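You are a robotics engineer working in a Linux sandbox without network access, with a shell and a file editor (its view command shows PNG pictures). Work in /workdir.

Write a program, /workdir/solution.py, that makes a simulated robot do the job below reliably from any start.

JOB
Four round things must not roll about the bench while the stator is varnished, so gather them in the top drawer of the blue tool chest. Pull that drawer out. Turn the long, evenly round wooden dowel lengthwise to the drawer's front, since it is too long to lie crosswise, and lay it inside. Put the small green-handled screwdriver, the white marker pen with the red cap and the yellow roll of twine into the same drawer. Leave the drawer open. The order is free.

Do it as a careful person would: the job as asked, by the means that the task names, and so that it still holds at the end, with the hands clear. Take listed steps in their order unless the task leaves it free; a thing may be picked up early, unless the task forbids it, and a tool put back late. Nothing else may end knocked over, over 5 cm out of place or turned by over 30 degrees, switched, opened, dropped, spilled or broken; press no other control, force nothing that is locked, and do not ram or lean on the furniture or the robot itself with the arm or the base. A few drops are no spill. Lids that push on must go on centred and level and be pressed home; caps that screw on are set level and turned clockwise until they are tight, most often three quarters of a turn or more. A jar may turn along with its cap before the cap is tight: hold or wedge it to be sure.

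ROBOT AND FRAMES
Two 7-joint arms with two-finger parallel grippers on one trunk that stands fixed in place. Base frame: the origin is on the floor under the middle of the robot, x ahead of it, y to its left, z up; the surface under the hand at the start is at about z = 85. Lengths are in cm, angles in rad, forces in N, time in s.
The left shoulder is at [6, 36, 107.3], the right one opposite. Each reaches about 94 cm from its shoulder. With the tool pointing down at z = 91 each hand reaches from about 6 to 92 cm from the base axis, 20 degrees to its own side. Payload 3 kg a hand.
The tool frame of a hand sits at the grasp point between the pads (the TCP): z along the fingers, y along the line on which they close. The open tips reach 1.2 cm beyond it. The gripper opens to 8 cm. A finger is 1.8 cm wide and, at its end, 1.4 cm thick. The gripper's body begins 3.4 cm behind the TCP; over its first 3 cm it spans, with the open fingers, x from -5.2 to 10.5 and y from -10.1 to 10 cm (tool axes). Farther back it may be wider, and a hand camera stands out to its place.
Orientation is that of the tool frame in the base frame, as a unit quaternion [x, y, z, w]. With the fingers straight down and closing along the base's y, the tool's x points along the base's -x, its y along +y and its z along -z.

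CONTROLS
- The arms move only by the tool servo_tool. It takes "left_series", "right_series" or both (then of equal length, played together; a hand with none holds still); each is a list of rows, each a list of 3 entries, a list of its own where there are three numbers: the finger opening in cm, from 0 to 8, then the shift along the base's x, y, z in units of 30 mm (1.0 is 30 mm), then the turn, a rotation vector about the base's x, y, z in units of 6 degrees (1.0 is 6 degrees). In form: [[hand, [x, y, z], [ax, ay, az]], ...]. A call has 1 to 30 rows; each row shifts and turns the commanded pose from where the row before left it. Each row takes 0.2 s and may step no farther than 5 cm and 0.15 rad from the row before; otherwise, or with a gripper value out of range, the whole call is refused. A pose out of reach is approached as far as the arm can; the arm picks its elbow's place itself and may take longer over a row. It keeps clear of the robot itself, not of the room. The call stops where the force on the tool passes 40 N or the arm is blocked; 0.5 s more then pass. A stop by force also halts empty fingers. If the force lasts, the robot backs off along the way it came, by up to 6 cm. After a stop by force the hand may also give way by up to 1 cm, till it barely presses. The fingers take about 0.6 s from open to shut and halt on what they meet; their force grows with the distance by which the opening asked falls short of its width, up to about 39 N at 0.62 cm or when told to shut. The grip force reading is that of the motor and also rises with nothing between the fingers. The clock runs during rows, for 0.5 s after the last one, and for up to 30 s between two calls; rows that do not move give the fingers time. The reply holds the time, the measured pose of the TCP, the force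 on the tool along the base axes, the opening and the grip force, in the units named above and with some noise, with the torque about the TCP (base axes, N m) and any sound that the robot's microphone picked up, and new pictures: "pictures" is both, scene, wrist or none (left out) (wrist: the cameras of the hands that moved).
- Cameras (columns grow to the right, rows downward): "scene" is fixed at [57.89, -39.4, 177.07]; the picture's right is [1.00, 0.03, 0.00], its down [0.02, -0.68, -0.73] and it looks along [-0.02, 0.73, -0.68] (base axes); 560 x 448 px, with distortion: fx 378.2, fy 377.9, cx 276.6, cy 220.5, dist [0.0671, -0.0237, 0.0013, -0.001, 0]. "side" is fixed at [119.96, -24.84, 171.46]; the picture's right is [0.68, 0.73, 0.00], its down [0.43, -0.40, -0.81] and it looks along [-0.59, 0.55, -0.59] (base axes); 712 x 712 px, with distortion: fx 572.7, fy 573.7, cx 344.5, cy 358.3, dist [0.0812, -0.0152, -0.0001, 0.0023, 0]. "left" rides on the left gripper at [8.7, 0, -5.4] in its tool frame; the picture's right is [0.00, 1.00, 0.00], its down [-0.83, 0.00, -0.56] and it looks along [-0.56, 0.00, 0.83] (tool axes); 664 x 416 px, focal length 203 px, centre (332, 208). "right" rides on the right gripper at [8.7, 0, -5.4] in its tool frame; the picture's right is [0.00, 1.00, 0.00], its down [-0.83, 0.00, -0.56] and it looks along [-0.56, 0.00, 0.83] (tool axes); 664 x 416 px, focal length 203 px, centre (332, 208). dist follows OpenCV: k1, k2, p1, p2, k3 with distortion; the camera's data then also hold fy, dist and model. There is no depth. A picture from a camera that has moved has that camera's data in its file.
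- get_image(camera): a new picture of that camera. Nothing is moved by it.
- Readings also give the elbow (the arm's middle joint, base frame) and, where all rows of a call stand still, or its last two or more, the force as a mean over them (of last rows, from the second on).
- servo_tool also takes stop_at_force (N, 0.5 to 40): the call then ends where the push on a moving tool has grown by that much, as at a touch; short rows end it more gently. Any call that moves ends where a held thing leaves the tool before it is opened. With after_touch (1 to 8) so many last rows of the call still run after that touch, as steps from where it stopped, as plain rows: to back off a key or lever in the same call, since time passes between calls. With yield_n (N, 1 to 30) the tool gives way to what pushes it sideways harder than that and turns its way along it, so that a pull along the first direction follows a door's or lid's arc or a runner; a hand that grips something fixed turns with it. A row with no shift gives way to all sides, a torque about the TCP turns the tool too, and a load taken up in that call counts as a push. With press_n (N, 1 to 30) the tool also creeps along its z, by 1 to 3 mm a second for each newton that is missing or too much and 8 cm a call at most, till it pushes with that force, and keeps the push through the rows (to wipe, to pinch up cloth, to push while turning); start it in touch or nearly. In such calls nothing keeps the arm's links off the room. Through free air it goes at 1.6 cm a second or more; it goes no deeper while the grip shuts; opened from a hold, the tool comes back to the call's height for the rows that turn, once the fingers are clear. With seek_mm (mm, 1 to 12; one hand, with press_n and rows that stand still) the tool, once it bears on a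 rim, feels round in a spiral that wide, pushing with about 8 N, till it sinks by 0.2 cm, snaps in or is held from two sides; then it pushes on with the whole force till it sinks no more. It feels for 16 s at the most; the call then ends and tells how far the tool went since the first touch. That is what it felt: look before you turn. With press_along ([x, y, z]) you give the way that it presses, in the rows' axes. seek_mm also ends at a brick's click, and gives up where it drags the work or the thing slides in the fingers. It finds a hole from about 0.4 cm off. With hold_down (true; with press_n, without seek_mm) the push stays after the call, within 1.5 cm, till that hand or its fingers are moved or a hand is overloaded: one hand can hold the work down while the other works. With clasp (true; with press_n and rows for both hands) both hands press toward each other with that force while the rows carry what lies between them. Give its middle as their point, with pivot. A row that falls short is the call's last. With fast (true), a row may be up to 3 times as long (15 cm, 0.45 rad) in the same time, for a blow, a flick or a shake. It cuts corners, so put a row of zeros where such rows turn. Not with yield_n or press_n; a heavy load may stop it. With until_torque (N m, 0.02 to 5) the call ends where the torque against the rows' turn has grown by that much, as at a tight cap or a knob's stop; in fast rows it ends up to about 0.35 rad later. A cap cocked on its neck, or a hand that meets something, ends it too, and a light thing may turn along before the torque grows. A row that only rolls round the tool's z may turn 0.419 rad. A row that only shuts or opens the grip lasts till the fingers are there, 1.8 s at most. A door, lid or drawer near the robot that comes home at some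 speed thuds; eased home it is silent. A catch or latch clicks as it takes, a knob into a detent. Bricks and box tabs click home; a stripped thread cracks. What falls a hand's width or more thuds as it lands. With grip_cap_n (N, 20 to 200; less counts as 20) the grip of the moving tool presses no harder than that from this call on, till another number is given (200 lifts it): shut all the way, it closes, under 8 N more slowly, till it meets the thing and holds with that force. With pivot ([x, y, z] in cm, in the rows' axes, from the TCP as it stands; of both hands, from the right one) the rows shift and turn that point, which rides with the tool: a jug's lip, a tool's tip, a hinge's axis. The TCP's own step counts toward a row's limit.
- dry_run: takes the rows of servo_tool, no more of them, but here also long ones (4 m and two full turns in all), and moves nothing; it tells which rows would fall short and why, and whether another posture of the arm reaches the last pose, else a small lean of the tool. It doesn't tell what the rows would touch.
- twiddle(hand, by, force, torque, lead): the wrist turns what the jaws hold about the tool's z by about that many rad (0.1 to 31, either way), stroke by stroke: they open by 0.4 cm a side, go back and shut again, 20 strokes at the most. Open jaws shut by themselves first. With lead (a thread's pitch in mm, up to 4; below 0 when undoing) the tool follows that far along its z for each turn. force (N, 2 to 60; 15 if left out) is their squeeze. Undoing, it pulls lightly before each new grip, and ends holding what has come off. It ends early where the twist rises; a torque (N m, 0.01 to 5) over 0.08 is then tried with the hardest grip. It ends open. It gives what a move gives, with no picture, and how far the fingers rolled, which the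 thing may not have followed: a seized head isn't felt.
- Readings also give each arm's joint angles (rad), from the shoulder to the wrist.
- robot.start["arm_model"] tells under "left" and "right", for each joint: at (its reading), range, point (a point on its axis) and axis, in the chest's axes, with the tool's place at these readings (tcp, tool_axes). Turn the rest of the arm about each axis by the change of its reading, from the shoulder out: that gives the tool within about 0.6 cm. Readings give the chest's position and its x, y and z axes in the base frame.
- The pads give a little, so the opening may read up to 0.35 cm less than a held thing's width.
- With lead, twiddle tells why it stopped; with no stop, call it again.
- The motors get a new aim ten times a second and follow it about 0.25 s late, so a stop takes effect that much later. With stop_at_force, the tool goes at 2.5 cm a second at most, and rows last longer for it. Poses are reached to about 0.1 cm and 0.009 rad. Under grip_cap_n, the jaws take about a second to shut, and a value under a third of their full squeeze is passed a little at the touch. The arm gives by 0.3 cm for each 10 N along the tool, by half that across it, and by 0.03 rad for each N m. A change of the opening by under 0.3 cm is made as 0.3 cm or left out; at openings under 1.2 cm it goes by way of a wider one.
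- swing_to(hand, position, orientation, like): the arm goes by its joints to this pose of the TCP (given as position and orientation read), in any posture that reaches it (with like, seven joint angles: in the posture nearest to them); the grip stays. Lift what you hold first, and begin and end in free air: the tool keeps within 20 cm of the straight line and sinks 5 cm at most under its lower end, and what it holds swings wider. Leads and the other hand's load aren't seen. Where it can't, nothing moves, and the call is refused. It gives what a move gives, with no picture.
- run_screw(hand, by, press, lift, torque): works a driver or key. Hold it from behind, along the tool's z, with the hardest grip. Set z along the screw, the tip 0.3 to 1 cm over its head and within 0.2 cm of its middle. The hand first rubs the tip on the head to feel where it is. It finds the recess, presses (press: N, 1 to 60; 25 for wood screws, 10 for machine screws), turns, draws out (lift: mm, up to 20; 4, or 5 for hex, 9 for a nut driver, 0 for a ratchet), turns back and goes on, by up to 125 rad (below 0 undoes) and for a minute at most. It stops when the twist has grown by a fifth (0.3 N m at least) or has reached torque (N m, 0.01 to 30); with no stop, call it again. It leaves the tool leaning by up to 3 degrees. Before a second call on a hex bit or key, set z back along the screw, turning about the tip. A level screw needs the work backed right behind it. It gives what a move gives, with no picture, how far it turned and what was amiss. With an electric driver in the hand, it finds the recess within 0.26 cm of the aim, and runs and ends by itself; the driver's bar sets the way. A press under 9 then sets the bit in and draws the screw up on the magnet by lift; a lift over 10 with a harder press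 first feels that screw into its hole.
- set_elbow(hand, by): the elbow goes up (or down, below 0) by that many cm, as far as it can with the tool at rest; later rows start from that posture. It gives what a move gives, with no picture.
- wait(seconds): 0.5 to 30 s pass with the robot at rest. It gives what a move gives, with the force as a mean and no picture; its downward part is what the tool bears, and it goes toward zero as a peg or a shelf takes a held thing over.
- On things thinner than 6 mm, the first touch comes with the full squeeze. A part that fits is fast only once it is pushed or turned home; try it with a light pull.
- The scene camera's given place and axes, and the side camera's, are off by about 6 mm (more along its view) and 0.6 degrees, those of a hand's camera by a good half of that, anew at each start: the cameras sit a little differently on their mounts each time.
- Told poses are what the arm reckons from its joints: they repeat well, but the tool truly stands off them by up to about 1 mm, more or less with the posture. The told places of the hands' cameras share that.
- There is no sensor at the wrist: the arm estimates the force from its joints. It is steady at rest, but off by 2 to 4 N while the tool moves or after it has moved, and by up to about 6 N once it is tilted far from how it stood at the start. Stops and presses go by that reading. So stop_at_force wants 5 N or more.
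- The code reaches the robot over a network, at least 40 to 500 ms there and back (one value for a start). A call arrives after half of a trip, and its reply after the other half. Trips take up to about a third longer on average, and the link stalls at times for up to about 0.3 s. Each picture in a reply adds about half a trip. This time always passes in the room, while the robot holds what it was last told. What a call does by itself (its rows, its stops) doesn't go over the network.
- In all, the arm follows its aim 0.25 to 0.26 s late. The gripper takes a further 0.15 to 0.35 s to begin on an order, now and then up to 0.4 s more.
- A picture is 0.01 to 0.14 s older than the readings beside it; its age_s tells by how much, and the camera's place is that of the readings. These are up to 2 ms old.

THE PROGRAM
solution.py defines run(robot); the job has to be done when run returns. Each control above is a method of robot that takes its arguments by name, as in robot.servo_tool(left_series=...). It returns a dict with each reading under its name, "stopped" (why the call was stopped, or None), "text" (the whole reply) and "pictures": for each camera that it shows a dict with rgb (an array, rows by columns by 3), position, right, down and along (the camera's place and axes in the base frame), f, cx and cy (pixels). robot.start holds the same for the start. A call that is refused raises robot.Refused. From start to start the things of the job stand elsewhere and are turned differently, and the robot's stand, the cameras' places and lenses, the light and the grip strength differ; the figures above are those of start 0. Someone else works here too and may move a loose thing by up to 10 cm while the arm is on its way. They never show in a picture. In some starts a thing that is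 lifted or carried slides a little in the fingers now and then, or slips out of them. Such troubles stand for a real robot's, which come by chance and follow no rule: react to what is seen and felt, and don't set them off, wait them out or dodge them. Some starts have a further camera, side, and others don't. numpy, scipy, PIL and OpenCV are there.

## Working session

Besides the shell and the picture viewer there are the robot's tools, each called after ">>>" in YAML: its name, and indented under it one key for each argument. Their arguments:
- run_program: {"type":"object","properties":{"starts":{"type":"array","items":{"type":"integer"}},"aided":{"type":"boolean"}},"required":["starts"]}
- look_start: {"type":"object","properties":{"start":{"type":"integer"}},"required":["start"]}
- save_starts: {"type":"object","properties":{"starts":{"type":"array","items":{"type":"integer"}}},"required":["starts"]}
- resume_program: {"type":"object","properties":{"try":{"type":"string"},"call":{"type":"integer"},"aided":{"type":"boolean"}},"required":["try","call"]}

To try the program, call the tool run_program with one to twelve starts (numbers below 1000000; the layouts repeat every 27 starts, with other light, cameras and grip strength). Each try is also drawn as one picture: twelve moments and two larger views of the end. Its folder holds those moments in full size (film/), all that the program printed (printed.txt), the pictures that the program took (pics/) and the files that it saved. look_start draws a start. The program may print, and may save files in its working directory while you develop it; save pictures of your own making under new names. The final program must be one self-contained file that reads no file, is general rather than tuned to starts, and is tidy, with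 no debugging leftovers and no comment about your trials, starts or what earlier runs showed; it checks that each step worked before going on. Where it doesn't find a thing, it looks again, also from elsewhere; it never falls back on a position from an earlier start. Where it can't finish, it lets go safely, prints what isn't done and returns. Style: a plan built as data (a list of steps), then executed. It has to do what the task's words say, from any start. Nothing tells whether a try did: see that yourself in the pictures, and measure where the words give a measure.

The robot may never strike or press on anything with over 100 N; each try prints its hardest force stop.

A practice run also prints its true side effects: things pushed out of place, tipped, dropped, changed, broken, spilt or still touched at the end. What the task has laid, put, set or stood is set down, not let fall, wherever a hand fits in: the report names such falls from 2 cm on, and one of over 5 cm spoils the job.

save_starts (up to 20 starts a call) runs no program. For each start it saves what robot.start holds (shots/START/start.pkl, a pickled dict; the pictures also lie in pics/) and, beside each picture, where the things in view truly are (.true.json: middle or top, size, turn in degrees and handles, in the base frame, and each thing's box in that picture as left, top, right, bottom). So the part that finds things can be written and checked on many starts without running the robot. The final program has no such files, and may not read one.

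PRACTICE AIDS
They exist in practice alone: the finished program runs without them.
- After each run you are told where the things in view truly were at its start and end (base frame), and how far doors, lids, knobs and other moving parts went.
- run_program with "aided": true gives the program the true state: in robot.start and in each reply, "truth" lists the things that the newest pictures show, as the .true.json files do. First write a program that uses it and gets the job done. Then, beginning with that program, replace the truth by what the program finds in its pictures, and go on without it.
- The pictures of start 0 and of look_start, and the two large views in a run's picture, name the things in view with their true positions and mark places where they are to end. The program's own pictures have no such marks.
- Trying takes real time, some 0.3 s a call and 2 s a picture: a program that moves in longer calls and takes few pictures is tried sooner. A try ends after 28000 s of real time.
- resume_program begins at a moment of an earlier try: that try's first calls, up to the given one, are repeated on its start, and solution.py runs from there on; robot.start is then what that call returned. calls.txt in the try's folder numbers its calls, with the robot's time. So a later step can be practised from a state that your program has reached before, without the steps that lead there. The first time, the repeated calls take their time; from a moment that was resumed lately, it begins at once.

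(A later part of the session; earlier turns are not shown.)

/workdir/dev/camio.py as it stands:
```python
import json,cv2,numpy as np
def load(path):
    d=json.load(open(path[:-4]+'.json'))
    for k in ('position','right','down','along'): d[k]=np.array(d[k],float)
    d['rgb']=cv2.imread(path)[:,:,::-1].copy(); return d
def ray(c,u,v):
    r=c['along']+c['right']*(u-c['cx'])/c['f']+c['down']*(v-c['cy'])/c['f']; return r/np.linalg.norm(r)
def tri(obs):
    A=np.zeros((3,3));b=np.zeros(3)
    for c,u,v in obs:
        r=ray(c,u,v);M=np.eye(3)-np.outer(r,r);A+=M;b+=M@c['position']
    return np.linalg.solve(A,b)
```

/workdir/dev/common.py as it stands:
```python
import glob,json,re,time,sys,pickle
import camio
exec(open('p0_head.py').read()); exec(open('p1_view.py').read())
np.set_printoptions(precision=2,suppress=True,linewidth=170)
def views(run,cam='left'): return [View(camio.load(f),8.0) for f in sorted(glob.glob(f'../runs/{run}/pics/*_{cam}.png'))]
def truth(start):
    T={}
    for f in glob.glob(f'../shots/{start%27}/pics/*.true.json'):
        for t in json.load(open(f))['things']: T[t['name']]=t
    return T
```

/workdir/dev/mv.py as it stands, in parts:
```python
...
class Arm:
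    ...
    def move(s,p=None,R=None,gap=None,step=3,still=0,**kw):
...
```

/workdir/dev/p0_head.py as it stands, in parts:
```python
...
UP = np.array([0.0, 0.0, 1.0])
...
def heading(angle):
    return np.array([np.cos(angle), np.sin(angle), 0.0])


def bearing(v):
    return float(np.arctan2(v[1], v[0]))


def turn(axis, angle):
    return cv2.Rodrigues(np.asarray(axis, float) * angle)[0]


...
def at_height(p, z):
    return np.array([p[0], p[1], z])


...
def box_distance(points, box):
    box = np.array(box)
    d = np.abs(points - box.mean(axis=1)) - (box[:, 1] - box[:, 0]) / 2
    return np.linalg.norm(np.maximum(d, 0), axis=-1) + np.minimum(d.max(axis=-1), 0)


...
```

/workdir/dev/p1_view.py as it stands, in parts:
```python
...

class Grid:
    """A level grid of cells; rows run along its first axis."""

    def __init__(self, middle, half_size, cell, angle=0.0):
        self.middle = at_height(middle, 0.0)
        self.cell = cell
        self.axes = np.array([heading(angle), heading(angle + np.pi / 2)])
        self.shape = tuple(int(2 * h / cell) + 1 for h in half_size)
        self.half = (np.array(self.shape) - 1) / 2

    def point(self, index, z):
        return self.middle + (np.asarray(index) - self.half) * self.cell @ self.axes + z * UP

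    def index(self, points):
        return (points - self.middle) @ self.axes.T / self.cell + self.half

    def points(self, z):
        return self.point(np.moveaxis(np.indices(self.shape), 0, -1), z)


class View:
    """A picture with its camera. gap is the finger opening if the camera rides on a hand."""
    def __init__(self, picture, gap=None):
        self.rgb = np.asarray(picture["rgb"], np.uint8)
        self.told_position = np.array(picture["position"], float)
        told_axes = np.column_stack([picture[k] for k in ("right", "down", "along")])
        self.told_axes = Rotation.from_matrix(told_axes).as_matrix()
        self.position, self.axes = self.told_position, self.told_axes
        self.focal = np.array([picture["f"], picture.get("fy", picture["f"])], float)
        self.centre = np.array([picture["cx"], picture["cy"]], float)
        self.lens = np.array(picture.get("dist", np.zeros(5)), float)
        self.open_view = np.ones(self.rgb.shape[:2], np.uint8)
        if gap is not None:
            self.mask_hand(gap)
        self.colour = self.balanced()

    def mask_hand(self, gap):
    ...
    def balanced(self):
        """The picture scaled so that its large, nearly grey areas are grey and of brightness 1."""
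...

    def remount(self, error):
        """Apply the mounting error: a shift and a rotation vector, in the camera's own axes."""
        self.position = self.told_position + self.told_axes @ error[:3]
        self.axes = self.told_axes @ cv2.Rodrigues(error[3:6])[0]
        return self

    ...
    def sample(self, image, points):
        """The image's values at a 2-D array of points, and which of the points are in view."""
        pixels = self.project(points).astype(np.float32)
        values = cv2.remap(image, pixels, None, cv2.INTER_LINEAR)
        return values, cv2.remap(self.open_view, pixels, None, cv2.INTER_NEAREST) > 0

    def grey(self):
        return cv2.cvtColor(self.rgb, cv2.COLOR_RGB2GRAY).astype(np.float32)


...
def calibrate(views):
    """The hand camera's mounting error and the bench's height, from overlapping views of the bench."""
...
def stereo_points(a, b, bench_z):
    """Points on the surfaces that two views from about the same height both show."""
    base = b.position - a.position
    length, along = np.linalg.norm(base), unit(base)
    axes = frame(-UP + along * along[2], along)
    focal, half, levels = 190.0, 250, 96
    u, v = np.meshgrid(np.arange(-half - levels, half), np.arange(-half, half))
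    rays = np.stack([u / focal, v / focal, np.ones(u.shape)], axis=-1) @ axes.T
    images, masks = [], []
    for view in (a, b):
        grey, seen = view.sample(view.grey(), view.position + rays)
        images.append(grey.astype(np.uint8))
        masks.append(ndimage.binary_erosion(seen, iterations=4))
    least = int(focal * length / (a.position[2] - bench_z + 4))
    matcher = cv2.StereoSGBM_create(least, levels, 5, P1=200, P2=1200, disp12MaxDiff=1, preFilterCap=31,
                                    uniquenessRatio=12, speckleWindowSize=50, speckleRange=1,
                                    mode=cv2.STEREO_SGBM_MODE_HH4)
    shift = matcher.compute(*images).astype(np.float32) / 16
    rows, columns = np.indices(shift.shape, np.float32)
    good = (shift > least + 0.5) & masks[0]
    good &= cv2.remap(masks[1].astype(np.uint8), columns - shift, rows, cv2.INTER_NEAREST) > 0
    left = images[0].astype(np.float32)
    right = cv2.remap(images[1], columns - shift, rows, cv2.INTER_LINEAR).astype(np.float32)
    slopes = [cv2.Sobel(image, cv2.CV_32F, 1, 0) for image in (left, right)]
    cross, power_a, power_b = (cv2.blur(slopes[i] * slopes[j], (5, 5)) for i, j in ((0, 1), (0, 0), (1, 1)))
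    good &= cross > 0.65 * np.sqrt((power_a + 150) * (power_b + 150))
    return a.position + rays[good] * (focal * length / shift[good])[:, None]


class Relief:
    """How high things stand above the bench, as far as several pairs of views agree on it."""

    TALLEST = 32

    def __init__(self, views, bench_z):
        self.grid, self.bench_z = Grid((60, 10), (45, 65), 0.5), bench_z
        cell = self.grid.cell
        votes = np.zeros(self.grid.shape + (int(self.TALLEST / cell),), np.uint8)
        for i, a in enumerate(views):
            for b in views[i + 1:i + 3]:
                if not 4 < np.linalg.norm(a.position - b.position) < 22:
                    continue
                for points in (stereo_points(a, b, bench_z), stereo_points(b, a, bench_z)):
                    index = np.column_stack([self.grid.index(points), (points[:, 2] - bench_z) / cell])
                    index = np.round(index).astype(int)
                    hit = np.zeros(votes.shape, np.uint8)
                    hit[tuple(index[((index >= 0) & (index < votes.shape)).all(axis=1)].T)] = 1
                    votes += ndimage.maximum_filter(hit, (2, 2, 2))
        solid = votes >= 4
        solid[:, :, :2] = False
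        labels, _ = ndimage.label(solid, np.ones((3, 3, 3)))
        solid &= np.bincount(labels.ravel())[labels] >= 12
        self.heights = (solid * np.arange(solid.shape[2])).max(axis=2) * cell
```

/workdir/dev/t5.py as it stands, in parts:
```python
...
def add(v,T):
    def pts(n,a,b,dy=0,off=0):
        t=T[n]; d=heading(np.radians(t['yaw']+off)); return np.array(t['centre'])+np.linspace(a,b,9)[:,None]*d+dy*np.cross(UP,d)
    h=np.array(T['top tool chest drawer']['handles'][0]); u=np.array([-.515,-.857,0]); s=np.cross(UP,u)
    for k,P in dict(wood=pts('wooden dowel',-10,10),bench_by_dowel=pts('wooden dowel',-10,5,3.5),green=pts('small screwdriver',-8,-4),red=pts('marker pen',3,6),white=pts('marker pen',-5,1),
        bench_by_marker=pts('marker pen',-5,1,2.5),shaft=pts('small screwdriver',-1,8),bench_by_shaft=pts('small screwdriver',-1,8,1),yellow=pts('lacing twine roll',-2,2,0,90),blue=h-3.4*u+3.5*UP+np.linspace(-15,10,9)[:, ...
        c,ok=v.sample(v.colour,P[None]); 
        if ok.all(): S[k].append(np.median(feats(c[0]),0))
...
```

```bash
cd /workdir/dev; python3 - <<'E'
s=open('p1_view.py').read()
s=s.replace('''        self.colour = self.balanced()
''','''        self.features, self.likenesses = None, {}
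''')
s=s.replace('''    def remount(self''','''    def likeness(self, colour):
        """For each pixel, from 0 to 1, how well it fits one of COLOURS."""
        if self.features is None:
            image = cv2.GaussianBlur(self.balanced(), (0, 0), 0.6)
            warm, yellow = np.log(image[..., 0] / image[..., 1]), np.log(image[..., 1] / image[..., 2])
            hue = (np.degrees(np.arctan2(yellow, warm)) + 70) % 360 - 70
            self.features = hue, np.hypot(warm, yellow), np.log(image.mean(axis=2))
        if colour not in self.likenesses:
            fits = [np.interp(feature, limits, [0, 1, 1, 0])
                    for feature, limits in zip(self.features, COLOURS[colour]) if limits]
            self.likenesses[colour] = np.prod(fits, axis=0).astype(np.float32)
        return self.likenesses[colour]

    def remount(self''')
s=s.replace('''class Grid:''','''# Hue (degrees), chroma and log brightness of a colour, each as the limits (none, full, full, none).
COLOURS = {
    "wood": ((42, 52, 68, 75), (0.11, 0.22, 0.45, 0.6), (-1.9, -1.4, 0.2, 0.5)),
    "yellow": ((62, 71, 102, 115), (0.1, 0.22, 0.7, 0.9), (-1.2, -0.6, 2, 3)),
    "green": ((120, 135, 190, 205), (0.08, 0.22, 8, 9), None),
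    "red": ((-30, -18, 20, 32), (0.15, 0.45, 8, 9), None),
    "white": (None, (-2, -1, 0.16, 0.25), (-0.15, 0.2, 2, 3)),
    "blue": ((200, 212, 255, 268), (0.15, 0.4, 8, 9), None),
    "dark": (None, (-2, -1, 0.2, 0.35), (-9, -8, -0.55, -0.25)),
    "metal": (None, (-2, -1, 0.16, 0.25), (-0.7, -0.3, 2, 3)),
}


class Grid:''')
a=s.index('class Relief:')
s=s[:a]+'''class Relief:
    """How high things stand above the bench, as far as several pairs of views agree on it."""

    TALLEST = 34

    def __init__(self, views, bench_z):
        self.grid = Grid((60, 10), (45, 70), 0.5)
        maps = []
        for i, a in enumerate(views):
            for b in views[i + 1:i + 3]:
                if 4 < np.linalg.norm(a.position - b.position) < 22:
                    maps += [self.height_map(stereo_points(*pair, bench_z), bench_z) for pair in ((a, b), (b, a))]
        maps = np.sort(maps + [np.full(self.grid.shape, -1.0)] * 4, axis=0)
        agreed = maps[3:] - maps[:-3] < 0.6 + 0.08 * maps[3:]
        heights = np.where(agreed, maps[1:-2], 0).max(axis=0)
        self.heights = ndimage.grey_opening(np.where(heights > 0.8, heights, 0), (2, 2))

    def height_map(self, points, bench_z):
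        index = np.round(self.grid.index(points)).astype(int)
        heights = points[:, 2] - bench_z
        good = ((index >= 0) & (index < self.grid.shape)).all(axis=1) & (heights < self.TALLEST)
        result = np.full(self.grid.shape, -1.0)
        np.maximum.at(result, tuple(index[good].T), heights[good])
        return result

'''
s=s.replace("focal, half, levels = 190.0, 250, 96","focal, half, levels = 180.0, 300, 96")
open('p1_view.py','w').write(s)
E
cat > p2_find.py <<'E'

# ---------------------------------------------------------------- finding things

def climb(score, steps, rounds=5):
    """The offsets, one for each step, that score best on ever finer lattices. score rates rows of offsets."""
    steps = np.array(steps, float)
    lattice = np.array(list(product(range(-2, 3), repeat=len(steps))))
    lattice = lattice[np.argsort(np.abs(lattice).sum(axis=1), kind="stable")]
    best = np.zeros(len(steps))
    for level in range(rounds):
        tries = best + lattice * steps * 0.55 ** level
        best = tries[np.argmax(score(tries))]
    return best


def overhead(views, colour, grid, z):
    """A map of the colour at height z, as the mean over the views that show each cell."""
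    points = grid.points(z)
    total, count = np.zeros(grid.shape, np.float32), np.full(grid.shape, 1e-3, np.float32)
    for view in views:
        values, seen = view.sample(view.likeness(colour), points)
        total += values * seen
        count += seen
    return total / count


def best_matches(views, grid, z, stencil, count):
    """Places and angles where the stencil, a list of (colour, weight, level points), fits best."""
    maps = {colour: overhead(views, colour, grid, z) for colour in {entry[0] for entry in stencil}}
    half = int(max(np.linalg.norm(points, axis=1).max() for _, _, points in stencil) / grid.cell) + 2
    angles = np.radians(np.arange(0, 360, 6))
    scores = np.zeros((len(angles),) + grid.shape, np.float32)
    for score, angle in zip(scores, angles):
        axes = np.array([heading(angle), heading(angle + np.pi / 2)]) @ grid.axes.T / grid.cell
        for colour, image in maps.items():
            kernel = np.zeros((2 * half + 1,) * 2, np.float32)
            for _, weight, points in (entry for entry in stencil if entry[0] == colour):
                np.add.at(kernel, tuple(np.round(points @ axes + half).astype(int).T), weight / len(points))
            score += cv2.filter2D(image, -1, kernel, borderType=cv2.BORDER_CONSTANT)
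    best, matches = scores.max(axis=0), []
    for _ in range(count):
        cell = np.unravel_index(best.argmax(), best.shape)
        matches.append((grid.point(cell, z), angles[scores[:, cell[0], cell[1]].argmax()]))
        best[np.linalg.norm(grid.points(z) - matches[-1][0], axis=-1) < 5] = -9
    return matches


def patch(xs, ys):
    return np.array(list(product(xs, ys)), float)


def seen_mean(views, colour, points_for):
    """Per row of points, the mean likeness where they are in view, and the largest share that one view shows."""
    total = count = share = 0
    for view in views:
        values, seen = view.sample(view.likeness(colour), points_for(view))
        total, count = total + (values * seen).sum(axis=1), count + seen.sum(axis=1)
        share = np.maximum(share, seen.mean(axis=1))
    return (total + 0.5) / (count + 1), share


@dataclass(frozen=True)
class Kind:
    """A round thing: parts are (from, to, radius, colour) along its axis, grips the stretch to hold it by."""
    name: str
    parts: tuple
    grips: tuple
    best_grip: float
    two_ended: bool = False

    @property
    def radius(self):
        return max(part[2] for part in self.parts)

    @property
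    def half_length(self):
        return self.parts[-1][1]

    def skin(self):
        """Spheres that fill the thing, as (place along the axis, place across it, radius)."""
        spheres = []
        for lo, hi, radius, _ in self.parts:
            r = min(radius, 1.4, (hi - lo) / 2)
            places = np.linspace(lo + r, hi - r, int((hi - lo - 2 * r) / 0.6) + 2)
            spheres += [(t, across, r) for t in places for across in {0.0, radius - r, r - radius}]
        return np.array(spheres)


DOWEL = Kind("wooden dowel", ((-12.45, 12.45, 1.38, "wood"),), (-5.0, 5.0), 0.0, two_ended=True)
TWINE = Kind("roll of twine", ((-3.9, 3.9, 2.75, "yellow"),), (-1.5, 1.5), 0.0, two_ended=True)
MARKER = Kind("marker pen", ((-6.75, -6.0, 0.9, "red"), (-6.0, 2.0, 0.9, "white"), (2.1, 6.75, 0.93, "red")),
              (-4.0, 4.0), 0.3)
SCREWDRIVER = Kind("screwdriver", ((-9.15, -4.2, 1.05, "green"), (-4.2, -1.8, 0.75, "green"),
                                   (-1.8, 9.15, 0.25, None)), (-7.5, -4.5), -5.5)


@dataclass(frozen=True)
class Thing:
    """Where a thing of some kind is, and how well the pictures agreed with that."""
    kind: Kind
    middle: np.ndarray
    axis: np.ndarray
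    fit: float = 0.0

    def at(self, t):
        return self.middle + t * self.axis

    def reversed(self):
        return replace(self, axis=-self.axis)

    def moved(self, shift, rotation):
        return replace(self, middle=shift + rotation @ self.middle, axis=rotation @ self.axis)

    def distance(self, points):
        """Signed distance from its surface."""
        offset = points - self.middle
        along = offset @ self.axis
        off_axis = np.linalg.norm(offset - along[..., None] * self.axis, axis=-1)
        flat = np.stack([along, off_axis], axis=-1)
        return np.min([box_distance(flat, ((lo, hi), (-r, r))) for lo, hi, r, _ in self.kind.parts], axis=0)

    def offset_from(self, other):
        """How far its ends are from those of another sighting."""
        tip = self.kind.half_length
        ways = (self, self.reversed()) if self.kind.two_ended else (self,)
        return min(max(np.linalg.norm(way.at(t) - other.at(t)) for t in (-tip, tip)) for way in ways)


def outline_points(view, middles, axes, layout):
    """Points laid over a cylinder as the view shows it. Rows of layout: along, across, overhang of an end's disc."""
    on_axis = middles[:, None] + layout[:, :1] * axes[:, None]
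    rays = on_axis - view.position
    across = np.cross(axes[:, None], rays)
    depth = np.linalg.norm(across, axis=-1, keepdims=True)
    slant = np.abs((rays * axes[:, None]).sum(axis=-1, keepdims=True)) / depth
    return on_axis + layout[:, 1:2] * across / depth + layout[:, 2:] * slant * axes[:, None]


def colour_fit(kind, views, middles, axes):
    """For each pose: how well the colours inside and just outside the outline agree, and the share in view."""
    coloured = [part for part in kind.parts if part[3]]
    fit, in_view, length = 0, 0, sum(hi - lo for lo, hi, _, _ in coloured)

    def mean(colour, layout):
        return seen_mean(views, colour, lambda view: outline_points(view, middles, axes, np.array(layout)))

    for lo, hi, r, colour in coloured:
        along = np.linspace(lo + 0.25, hi - 0.25, int((hi - lo) / 0.8) + 2)
        inside, share = mean(colour, [(t, k * r, 0) for t in along for k in (-0.85, -0.6, 0, 0.6, 0.85)])
        outside = 0.0
        if colour != "white":
            outside = mean(colour, [(t, k * (r + d), 0) for t in along for k in (-1, 1) for d in (0.15, 0.4, 0.7)])[0]
        fit = fit + (inside - outside) * (hi - lo) / length
        in_view = in_view + share * (hi - lo) / length
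    for (lo, hi, r, colour), way in ((coloured[0], -1), (coloured[-1], 1)):
        end = hi if way > 0 else lo
        inside, outside = (mean(colour, [(end + sign * way * d, k * r, way * r * np.sqrt(1 - k * k))
                                         for d in (0.1, 0.3, 0.55) for k in (-0.5, 0, 0.5)])[0] for sign in (-1, 1))
        fit = fit + 0.2 * (inside - outside)
    return fit / 1.4, in_view


def shaft_fit(kind, views, middles, axes):
    """For each pose: how clearly a thin line runs where the bare steel part should be."""
    lo, hi = kind.parts[-1][:2]
    along, across = np.linspace(lo + 0.5, hi - 0.5, 24), (-0.6, -0.45, -0.15, 0, 0.15, 0.45, 0.6)
    layout = np.array([(t, d, 0) for t in along for d in across])
    total, count = 0, 0
    for view in views:
        values, seen = view.sample(np.log(view.grey() + 20), outline_points(view, middles, axes, layout))
        values, seen = values.reshape(-1, 24, 7), seen.reshape(-1, 24, 7).all(axis=2)
        steps = [values[..., 2:5] - values[..., side].mean(axis=2, keepdims=True) for side in ([0, 1], [5, 6])]
        sums = [(step * seen[..., None]).sum(axis=1) for step in steps]
        total = total + np.sqrt(np.maximum(sums[0] * sums[1], 0)).mean(axis=1)
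        count = count + seen.sum(axis=1)
    return np.tanh(total / (count + 6) / 0.2)


def refine(thing, views, moves):
    """Fit the thing to the views. moves are (shift, rotation vector) steps; turns are about its best grip."""
    kind = thing.kind
    shifts, spins = (np.array([move[i] for move in moves], float) for i in (0, 1))

    def poses(offsets):
        axes = Rotation.from_rotvec(offsets @ spins).apply(thing.axis)
        return thing.at(kind.best_grip) + offsets @ shifts - kind.best_grip * axes, axes

    def score(offsets):
        fit, in_view = colour_fit(kind, views, *poses(offsets))
        fit = fit * np.minimum(1, in_view / 0.5)
        if kind.parts[-1][3] is None:
            fit = 0.85 * fit + 0.25 * shaft_fit(kind, views, *poses(offsets))
        return fit

    best = climb(score, np.ones(len(moves)))[None]
    middles, axes = poses(best)
    return Thing(kind, middles[0], axes[0], float(score(best)[0]))


def refine_lying(thing, views):
    none = np.zeros(3)
    spin = 0.9 / max(thing.kind.half_length, 6)
    return refine(thing, views, [(0.5 * thing.axis, none), (0.35 * np.cross(UP, thing.axis), none),
                                 (none, 0.6 * spin * UP)])


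def find_thing(kind, views, grid, floor_z):
    """The best sighting of the thing lying at the height floor_z within the grid, however poor."""
    stencil = []
    for lo, hi, r, colour in kind.parts:
        if colour:
            along = np.arange(lo + 0.2, hi, 0.25)
            stencil.append((colour, hi - lo, patch(along, np.linspace(-0.7 * r, 0.7 * r, 5))))
            stencil.append((colour, (lo - hi) * (0.2 if colour == "white" else 1),
                            patch(along, [k * (r + d) for k in (-1, 1) for d in (0.7, 1.1, 1.5)])))
    coloured = [part for part in kind.parts if part[3]]
    pivot = (coloured[0][0] + coloured[-1][1]) / 2
    for (lo, hi, r, colour), way in ((coloured[0], -1), (coloured[-1], 1)):
        beyond = (hi if way > 0 else lo) + way * np.array([1.2, 1.6, 2.0])
        stencil.append((colour, -2.0, patch(beyond, np.linspace(-0.7 * r, 0.7 * r, 5))))
    stencil = [(colour, weight, points - [pivot, 0]) for colour, weight, points in stencil]
    sightings = []
    for place, angle in best_matches(views, grid, floor_z + kind.radius, stencil, 3):
        for offset in (0, np.pi / 2) if kind is TWINE else (0,) if kind.two_ended else (0, np.pi):
            axis = heading(angle + offset)
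            sightings.append(refine_lying(Thing(kind, place - pivot * axis, axis), views))
    return refine_lying(max(sightings, key=lambda thing: thing.fit), views)


@dataclass(frozen=True)
class Chest:
    """The tool chest. Its own axes: out of its front, along the front, up; from the foot of the front's middle."""
    origin: np.ndarray
    angle: float
    drawn: float = 0.0
    fit: float = 0.0

    HALF_WIDTH, DEPTH, HEIGHT, RIM = 24.5, 22.5, 30.0, 0.8
    PULL_REACH, PULL_HALF_WIDTH, PULL_TOP, PULL_HEIGHT, PULL_SPACING = 3.75, 19.8, 25.8, 2.45, 5.6
    TRAVEL, PANEL, PANEL_TOP, FLOOR, INNER_HALF_WIDTH, INNER_DEPTH = 17.5, 1.8, 26.1, 22.0, 21.0, 20.0

    @property
    def axes(self):
        return turn(UP, self.angle)

    @property
    def out(self):
        return heading(self.angle)

    @property
    def side(self):
        return heading(self.angle + np.pi / 2)

    @property
    def front_wall(self):
        return self.drawn - self.PANEL

    @property
    def floor_z(self):
        return self.origin[2] + self.FLOOR

    def world(self, *point):
        return self.origin + self.axes @ np.array(point, float)

    def local(self, points):
        return (points - self.origin) @ self.axes

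    def boxes(self):
        wide, inner, pull, low = self.HALF_WIDTH, self.INNER_HALF_WIDTH, self.PULL_HALF_WIDTH, self.FLOOR - 1.8
        back = self.front_wall - self.INNER_DEPTH
        return [((-self.DEPTH, 0), (-wide, wide), (self.PANEL_TOP, self.HEIGHT)),
                ((-self.DEPTH, back), (-wide, wide), (0, self.HEIGHT)),
                ((-self.DEPTH, 0), (inner, wide), (0, self.HEIGHT)),
                ((-self.DEPTH, 0), (-wide, -inner), (0, self.HEIGHT)),
                ((-self.DEPTH, self.PULL_REACH), (-wide, wide), (0, low)),
                ((self.front_wall, self.drawn), (-23, 23), (low, self.PANEL_TOP)),
                ((self.drawn, self.drawn + self.PULL_REACH), (-pull, pull), (low + 3, self.PULL_TOP)),
                ((back, self.drawn), (inner, 23), (low, self.PANEL_TOP - 0.5)),
                ((back, self.drawn), (-23, -inner), (low, self.PANEL_TOP - 0.5))]

    def distance(self, points, floor=True):
        """Signed distance from the chest and its top drawer, with or without the drawer's floor."""
        boxes = self.boxes()
        if floor:
            boxes.append(((-self.DEPTH, self.drawn), (-23, 23), (self.FLOOR - 1.8, self.FLOOR)))
        local = self.local(points)
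        return np.min([box_distance(local, box) for box in boxes], axis=0)

    def holds(self, thing):
        ends = self.local(np.array([thing.at(way * thing.kind.half_length) for way in (-1, 1)]))
        return bool((np.abs(ends[:, 1]) < self.INNER_HALF_WIDTH + 1).all() and (ends[:, 0] < self.front_wall + 1).all())


def fit_chest(chest, views, marks, steps):
    """Shift and turn the chest till its marks, (colour, weight, points in its own axes), agree with the views."""
    def score(offsets):
        turns = Rotation.from_rotvec((chest.angle + offsets[:, 2:]) * UP).as_matrix()
        origins = chest.origin + offsets[:, :2] @ chest.axes.T[:2]
        total = 0
        for colour, weight, points in marks:
            placed = origins[:, None] + np.einsum("nij,pj->npi", turns, np.array(points, float))
            total = total + weight * seen_mean(views, colour, lambda view: placed)[0]
        return total / sum(weight for _, weight, _ in marks if weight > 0)

    best = climb(score, steps, 6)
    return replace(chest, origin=chest.world(best[0], best[1], 0), angle=chest.angle + best[2],
                   fit=float(score(best[None])[0]))


def find_chest(views, bench_z):
    """Roughly where the chest is: a dark top in a blue rim, with bright pulls on one side."""
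    c = Chest
    half_depth, across = c.DEPTH / 2 - c.RIM / 2, c.HALF_WIDTH - c.RIM / 2
    rim = np.vstack([patch((-half_depth, half_depth), np.linspace(-across, across, 40)),
                     patch(np.linspace(-half_depth, half_depth, 25), (-across, across))])
    mat = patch(np.linspace(2 - half_depth, half_depth - 2, 10), np.linspace(2 - across, across - 2, 20))
    stencil = [("blue", 1.0, rim), ("dark", 1.0, mat), ("blue", -1.0, mat)]
    marks = [(colour, weight, [(x - c.DEPTH / 2, y, c.HEIGHT) for x, y in points]) for colour, weight, points in stencil]
    pulls = [(c.PULL_REACH - 0.4, y, c.PULL_TOP - 0.5 - k * c.PULL_SPACING) for y in range(-18, 19, 3) for k in range(3)]
    sightings = []
    for place, angle in best_matches(views, Grid((65, 20), (65, 100), 1.0), bench_z + c.HEIGHT, stencil, 2):
        for facing in (angle, angle + np.pi):
            guess = Chest(at_height(place + heading(facing) * c.DEPTH / 2, bench_z), facing)
            guess = fit_chest(guess, views, marks, (1.0, 1.0, 0.035))
            in_front = [view for view in views if guess.local(view.position)[0] > 10]
            if in_front:
                sightings.append(fit_chest(guess, in_front, marks + [("metal", 0.7, pulls), ("blue", -0.7, pulls)],
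                                           (0.01, 0.01, 0.001)))
    return max(sightings, key=lambda chest: chest.fit, default=None)


def measure_chest(chest, views):
    """The chest's exact place, from the edges of its blue front in views from above and in front of it."""
    c, marks = Chest, []
    for way in (1, -1):
        widths = way * np.array([0.08, 0.2, 0.35, 0.55, 0.8])
        marks += [
            ("blue", way, [(d - c.RIM, y, c.HEIGHT) for d in widths for y in np.linspace(-21, 21, 29)]),
            ("blue", way, [(0, k * (c.HALF_WIDTH - d), z) for d in widths for k in (-1, 1) for z in range(4, 29, 2)]),
        ]
    return fit_chest(fit_chest(chest, views, marks, (0.6, 0.6, 0.02)), views, marks, (0.15, 0.15, 0.005))


def measure_drawer(chest, views):
    """The chest with how far its top drawer is out, from the blue top edge of the drawer's front; or None."""
    drawn = np.arange(2.0, Chest.TRAVEL + 2, 0.1)
    marks = [(1.0, -0.9 + np.array([-0.6, -0.3, 0, 0.3, 0.6])), (-0.5, np.array([0.3, 0.6, 0.9])),
             (-0.5, -Chest.PANEL - np.array([0.3, 0.6, 0.9]))]
    score = 0
    for weight, offsets in marks:
        points = np.array([chest.world(d, y, Chest.PANEL_TOP - 0.1) for d in offsets for y in range(-18, 19, 2)])
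        placed = points + drawn[:, None, None] * chest.out
        score = score + weight * seen_mean(views, "blue", lambda view: placed)[0]
    if score.max() < 0.4:
        return None
    return replace(chest, drawn=float(drawn[score > score.max() - 0.03].mean()))

E
echo "exec(open('p2_find.py').read())" >> common.py
cat > t6.py <<'E'
from common import *
NAMES={DOWEL:'wooden dowel',TWINE:'lacing twine roll',MARKER:'marker pen',SCREWDRIVER:'small screwdriver'}
def err(th,T):
    t=T[NAMES[th.kind]]; a=np.radians(t['yaw']+(90 if th.kind is TWINE else 0)); d=heading(a); e=th.middle-t['centre']
    da=np.degrees(bearing(th.axis)-a); p=180 if th.kind.two_ended else 360; da=(da+p/2)%p-p/2
    return '%5.1f %5.1f %4.0f f%.2f'%(e@d,e@np.cross(UP,d),da,th.fit)
def cerr(c,T):
    h=np.array(T['top tool chest drawer']['handles'][0]); l=c.local(h); return '%5.2f %5.2f %5.1f f%.2f'%(l[0]-3.4,l[1],(np.degrees(c.angle)+121+180)%360-180,c.fit)
if __name__=='__main__':
  for st in (4,7,13,21,24,49,74,101):
    run=f'005_start{st}'; V=views(run); T=truth(st); e,z=calibrate(V[1:11])
    for v in V: v.remount(e)
    fixed=[View(camio.load(f)) for f in glob.glob(f'../runs/{run}/pics/000_s*.png')]
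    t=time.time(); c=find_chest(fixed+V[:10],z); t1=time.time(); c2=measure_chest(c,[V[10]])
    print(st,'chest',cerr(c,T),'|',cerr(c2,T),'t%.1f'%(t1-t)); t=time.time()
    print('   ',' | '.join(err(find_thing(k,V[:10],Grid((60,10),(40,55),0.4),z),T) for k in (DOWEL,SCREWDRIVER,MARKER,TWINE)),'t%.1f'%(time.time()-t)); t=time.time()
    print('   ',' | '.join(err(find_thing(k,[V[11+i]],Grid(T[NAMES[k]]['centre'],(20,20),0.3),z),T) for i,k in enumerate((DOWEL,SCREWDRIVER,MARKER,TWINE))),'t%.1f'%(time.time()-t))
E
python3 t6.py
```

```text
4 chest -0.23 -1.67  -0.6 f0.86 |  0.97 -1.70   0.2 f0.55 t3.2
      0.1  -0.2   -0 f0.73 |  -0.0  -0.1   -0 f0.84 |   0.1  -0.0   -0 f0.84 |   0.4   0.2   -0 f0.71 t9.6
      0.1  -0.1   -0 f0.89 |   0.0  -0.2   -1 f0.92 |   0.1  -0.1   -0 f0.90 |   0.4  -0.0   -1 f0.73 t1.2
7 chest -1.04  0.48  -0.0 f0.84 | -0.25 -0.20   0.7 f0.61 t2.1
     -0.1   0.1    0 f0.73 |  -0.2   0.0    0 f0.63 |   0.0   0.1    0 f0.81 |   0.0   0.2    0 f0.72 t7.3
      0.2   0.1    0 f0.83 |  -0.1   0.1    1 f0.80 |   0.1   0.1    0 f0.86 |   0.1   0.2    1 f0.76 t1.1
13 chest -0.39  0.10  -0.2 f0.85 |  0.20 -0.25   0.2 f0.62 t2.4
      0.3  -0.1    0 f0.76 |   0.2   0.2   -0 f0.85 |  -0.1   0.3    1 f0.83 |   0.2   0.2   -0 f0.73 t9.3
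      0.3  -0.2    0 f0.86 |   0.1   0.4   -0 f0.99 |  -0.2   0.5   -0 f0.91 |   0.5   0.2    1 f0.74 t1.2
21 chest  0.42 -3.61  -0.0 f0.87 |  0.52 -4.52  -0.4 f0.38 t2.4
      0.3  -0.0    0 f0.71 |  -0.4  -0.2    1 f0.80 |   0.1   0.0   -0 f0.79 |   0.1   0.2   -3 f0.62 t9.4
      0.3  -0.1   -0 f0.87 |  -0.4  -0.3    1 f0.83 |   0.2   0.0   -1 f0.85 |   0.1   0.2   -2 f0.75 t2.1
24 chest  0.04  0.75  -0.5 f0.96 |  0.71  0.82   0.4 f0.58 t3.1
     -0.1  -0.2    0 f0.69 |  -0.3   0.0    0 f0.82 |   0.1  -0.1   -1 f0.77 |   0.4  -0.1   -1 f0.64 t10.6
     -0.2  -0.1    0 f0.86 |  -0.4   0.1    0 f0.97 |   0.0   0.0   -1 f0.83 |   0.6   0.0   -0 f0.73 t1.2
49 chest -0.37  0.87  -0.8 f0.93 | -0.35 -0.02   0.4 f0.71 t3.2
      0.0   0.2    0 f0.73 |   0.0   0.1    0 f0.85 |  -0.1   0.2    0 f0.79 |  -0.1   0.2   -1 f0.71 t9.0
      0.2   0.1    0 f0.83 |   0.0  -0.0    1 f0.83 |  -0.1   0.2    1 f0.85 |   0.1   0.1   -1 f0.77 t1.2
74 chest  1.23  1.11  -2.5 f0.71 | -0.25  0.47  -0.8 f0.69 t2.2
     -0.0   0.1    0 f0.74 |  -0.0  -0.2    0 f0.86 |  -0.2   0.0   -0 f0.81 |   0.0   0.2    1 f0.74 t7.3
      0.1   0.1    0 f0.84 |  -0.3  -0.1   -1 f0.82 |  -0.2   0.1    0 f0.83 |   0.1   0.1   -2 f0.76 t1.1
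101 chest -0.14 -0.10  -0.2 f0.89 | -0.50 -0.62   0.7 f0.63 t2.1
     -0.1  -0.2   -0 f0.77 |   0.1   0.1   -0 f0.93 |   0.1   0.1   -1 f0.82 |   0.3  -0.0   -1 f0.73 t7.4
      0.1  -0.1   -0 f0.83 |  -0.0   0.0   -1 f0.90 |   0.0   0.1   -0 f0.85 |   0.2  -0.1    1 f0.76 t1.2
```

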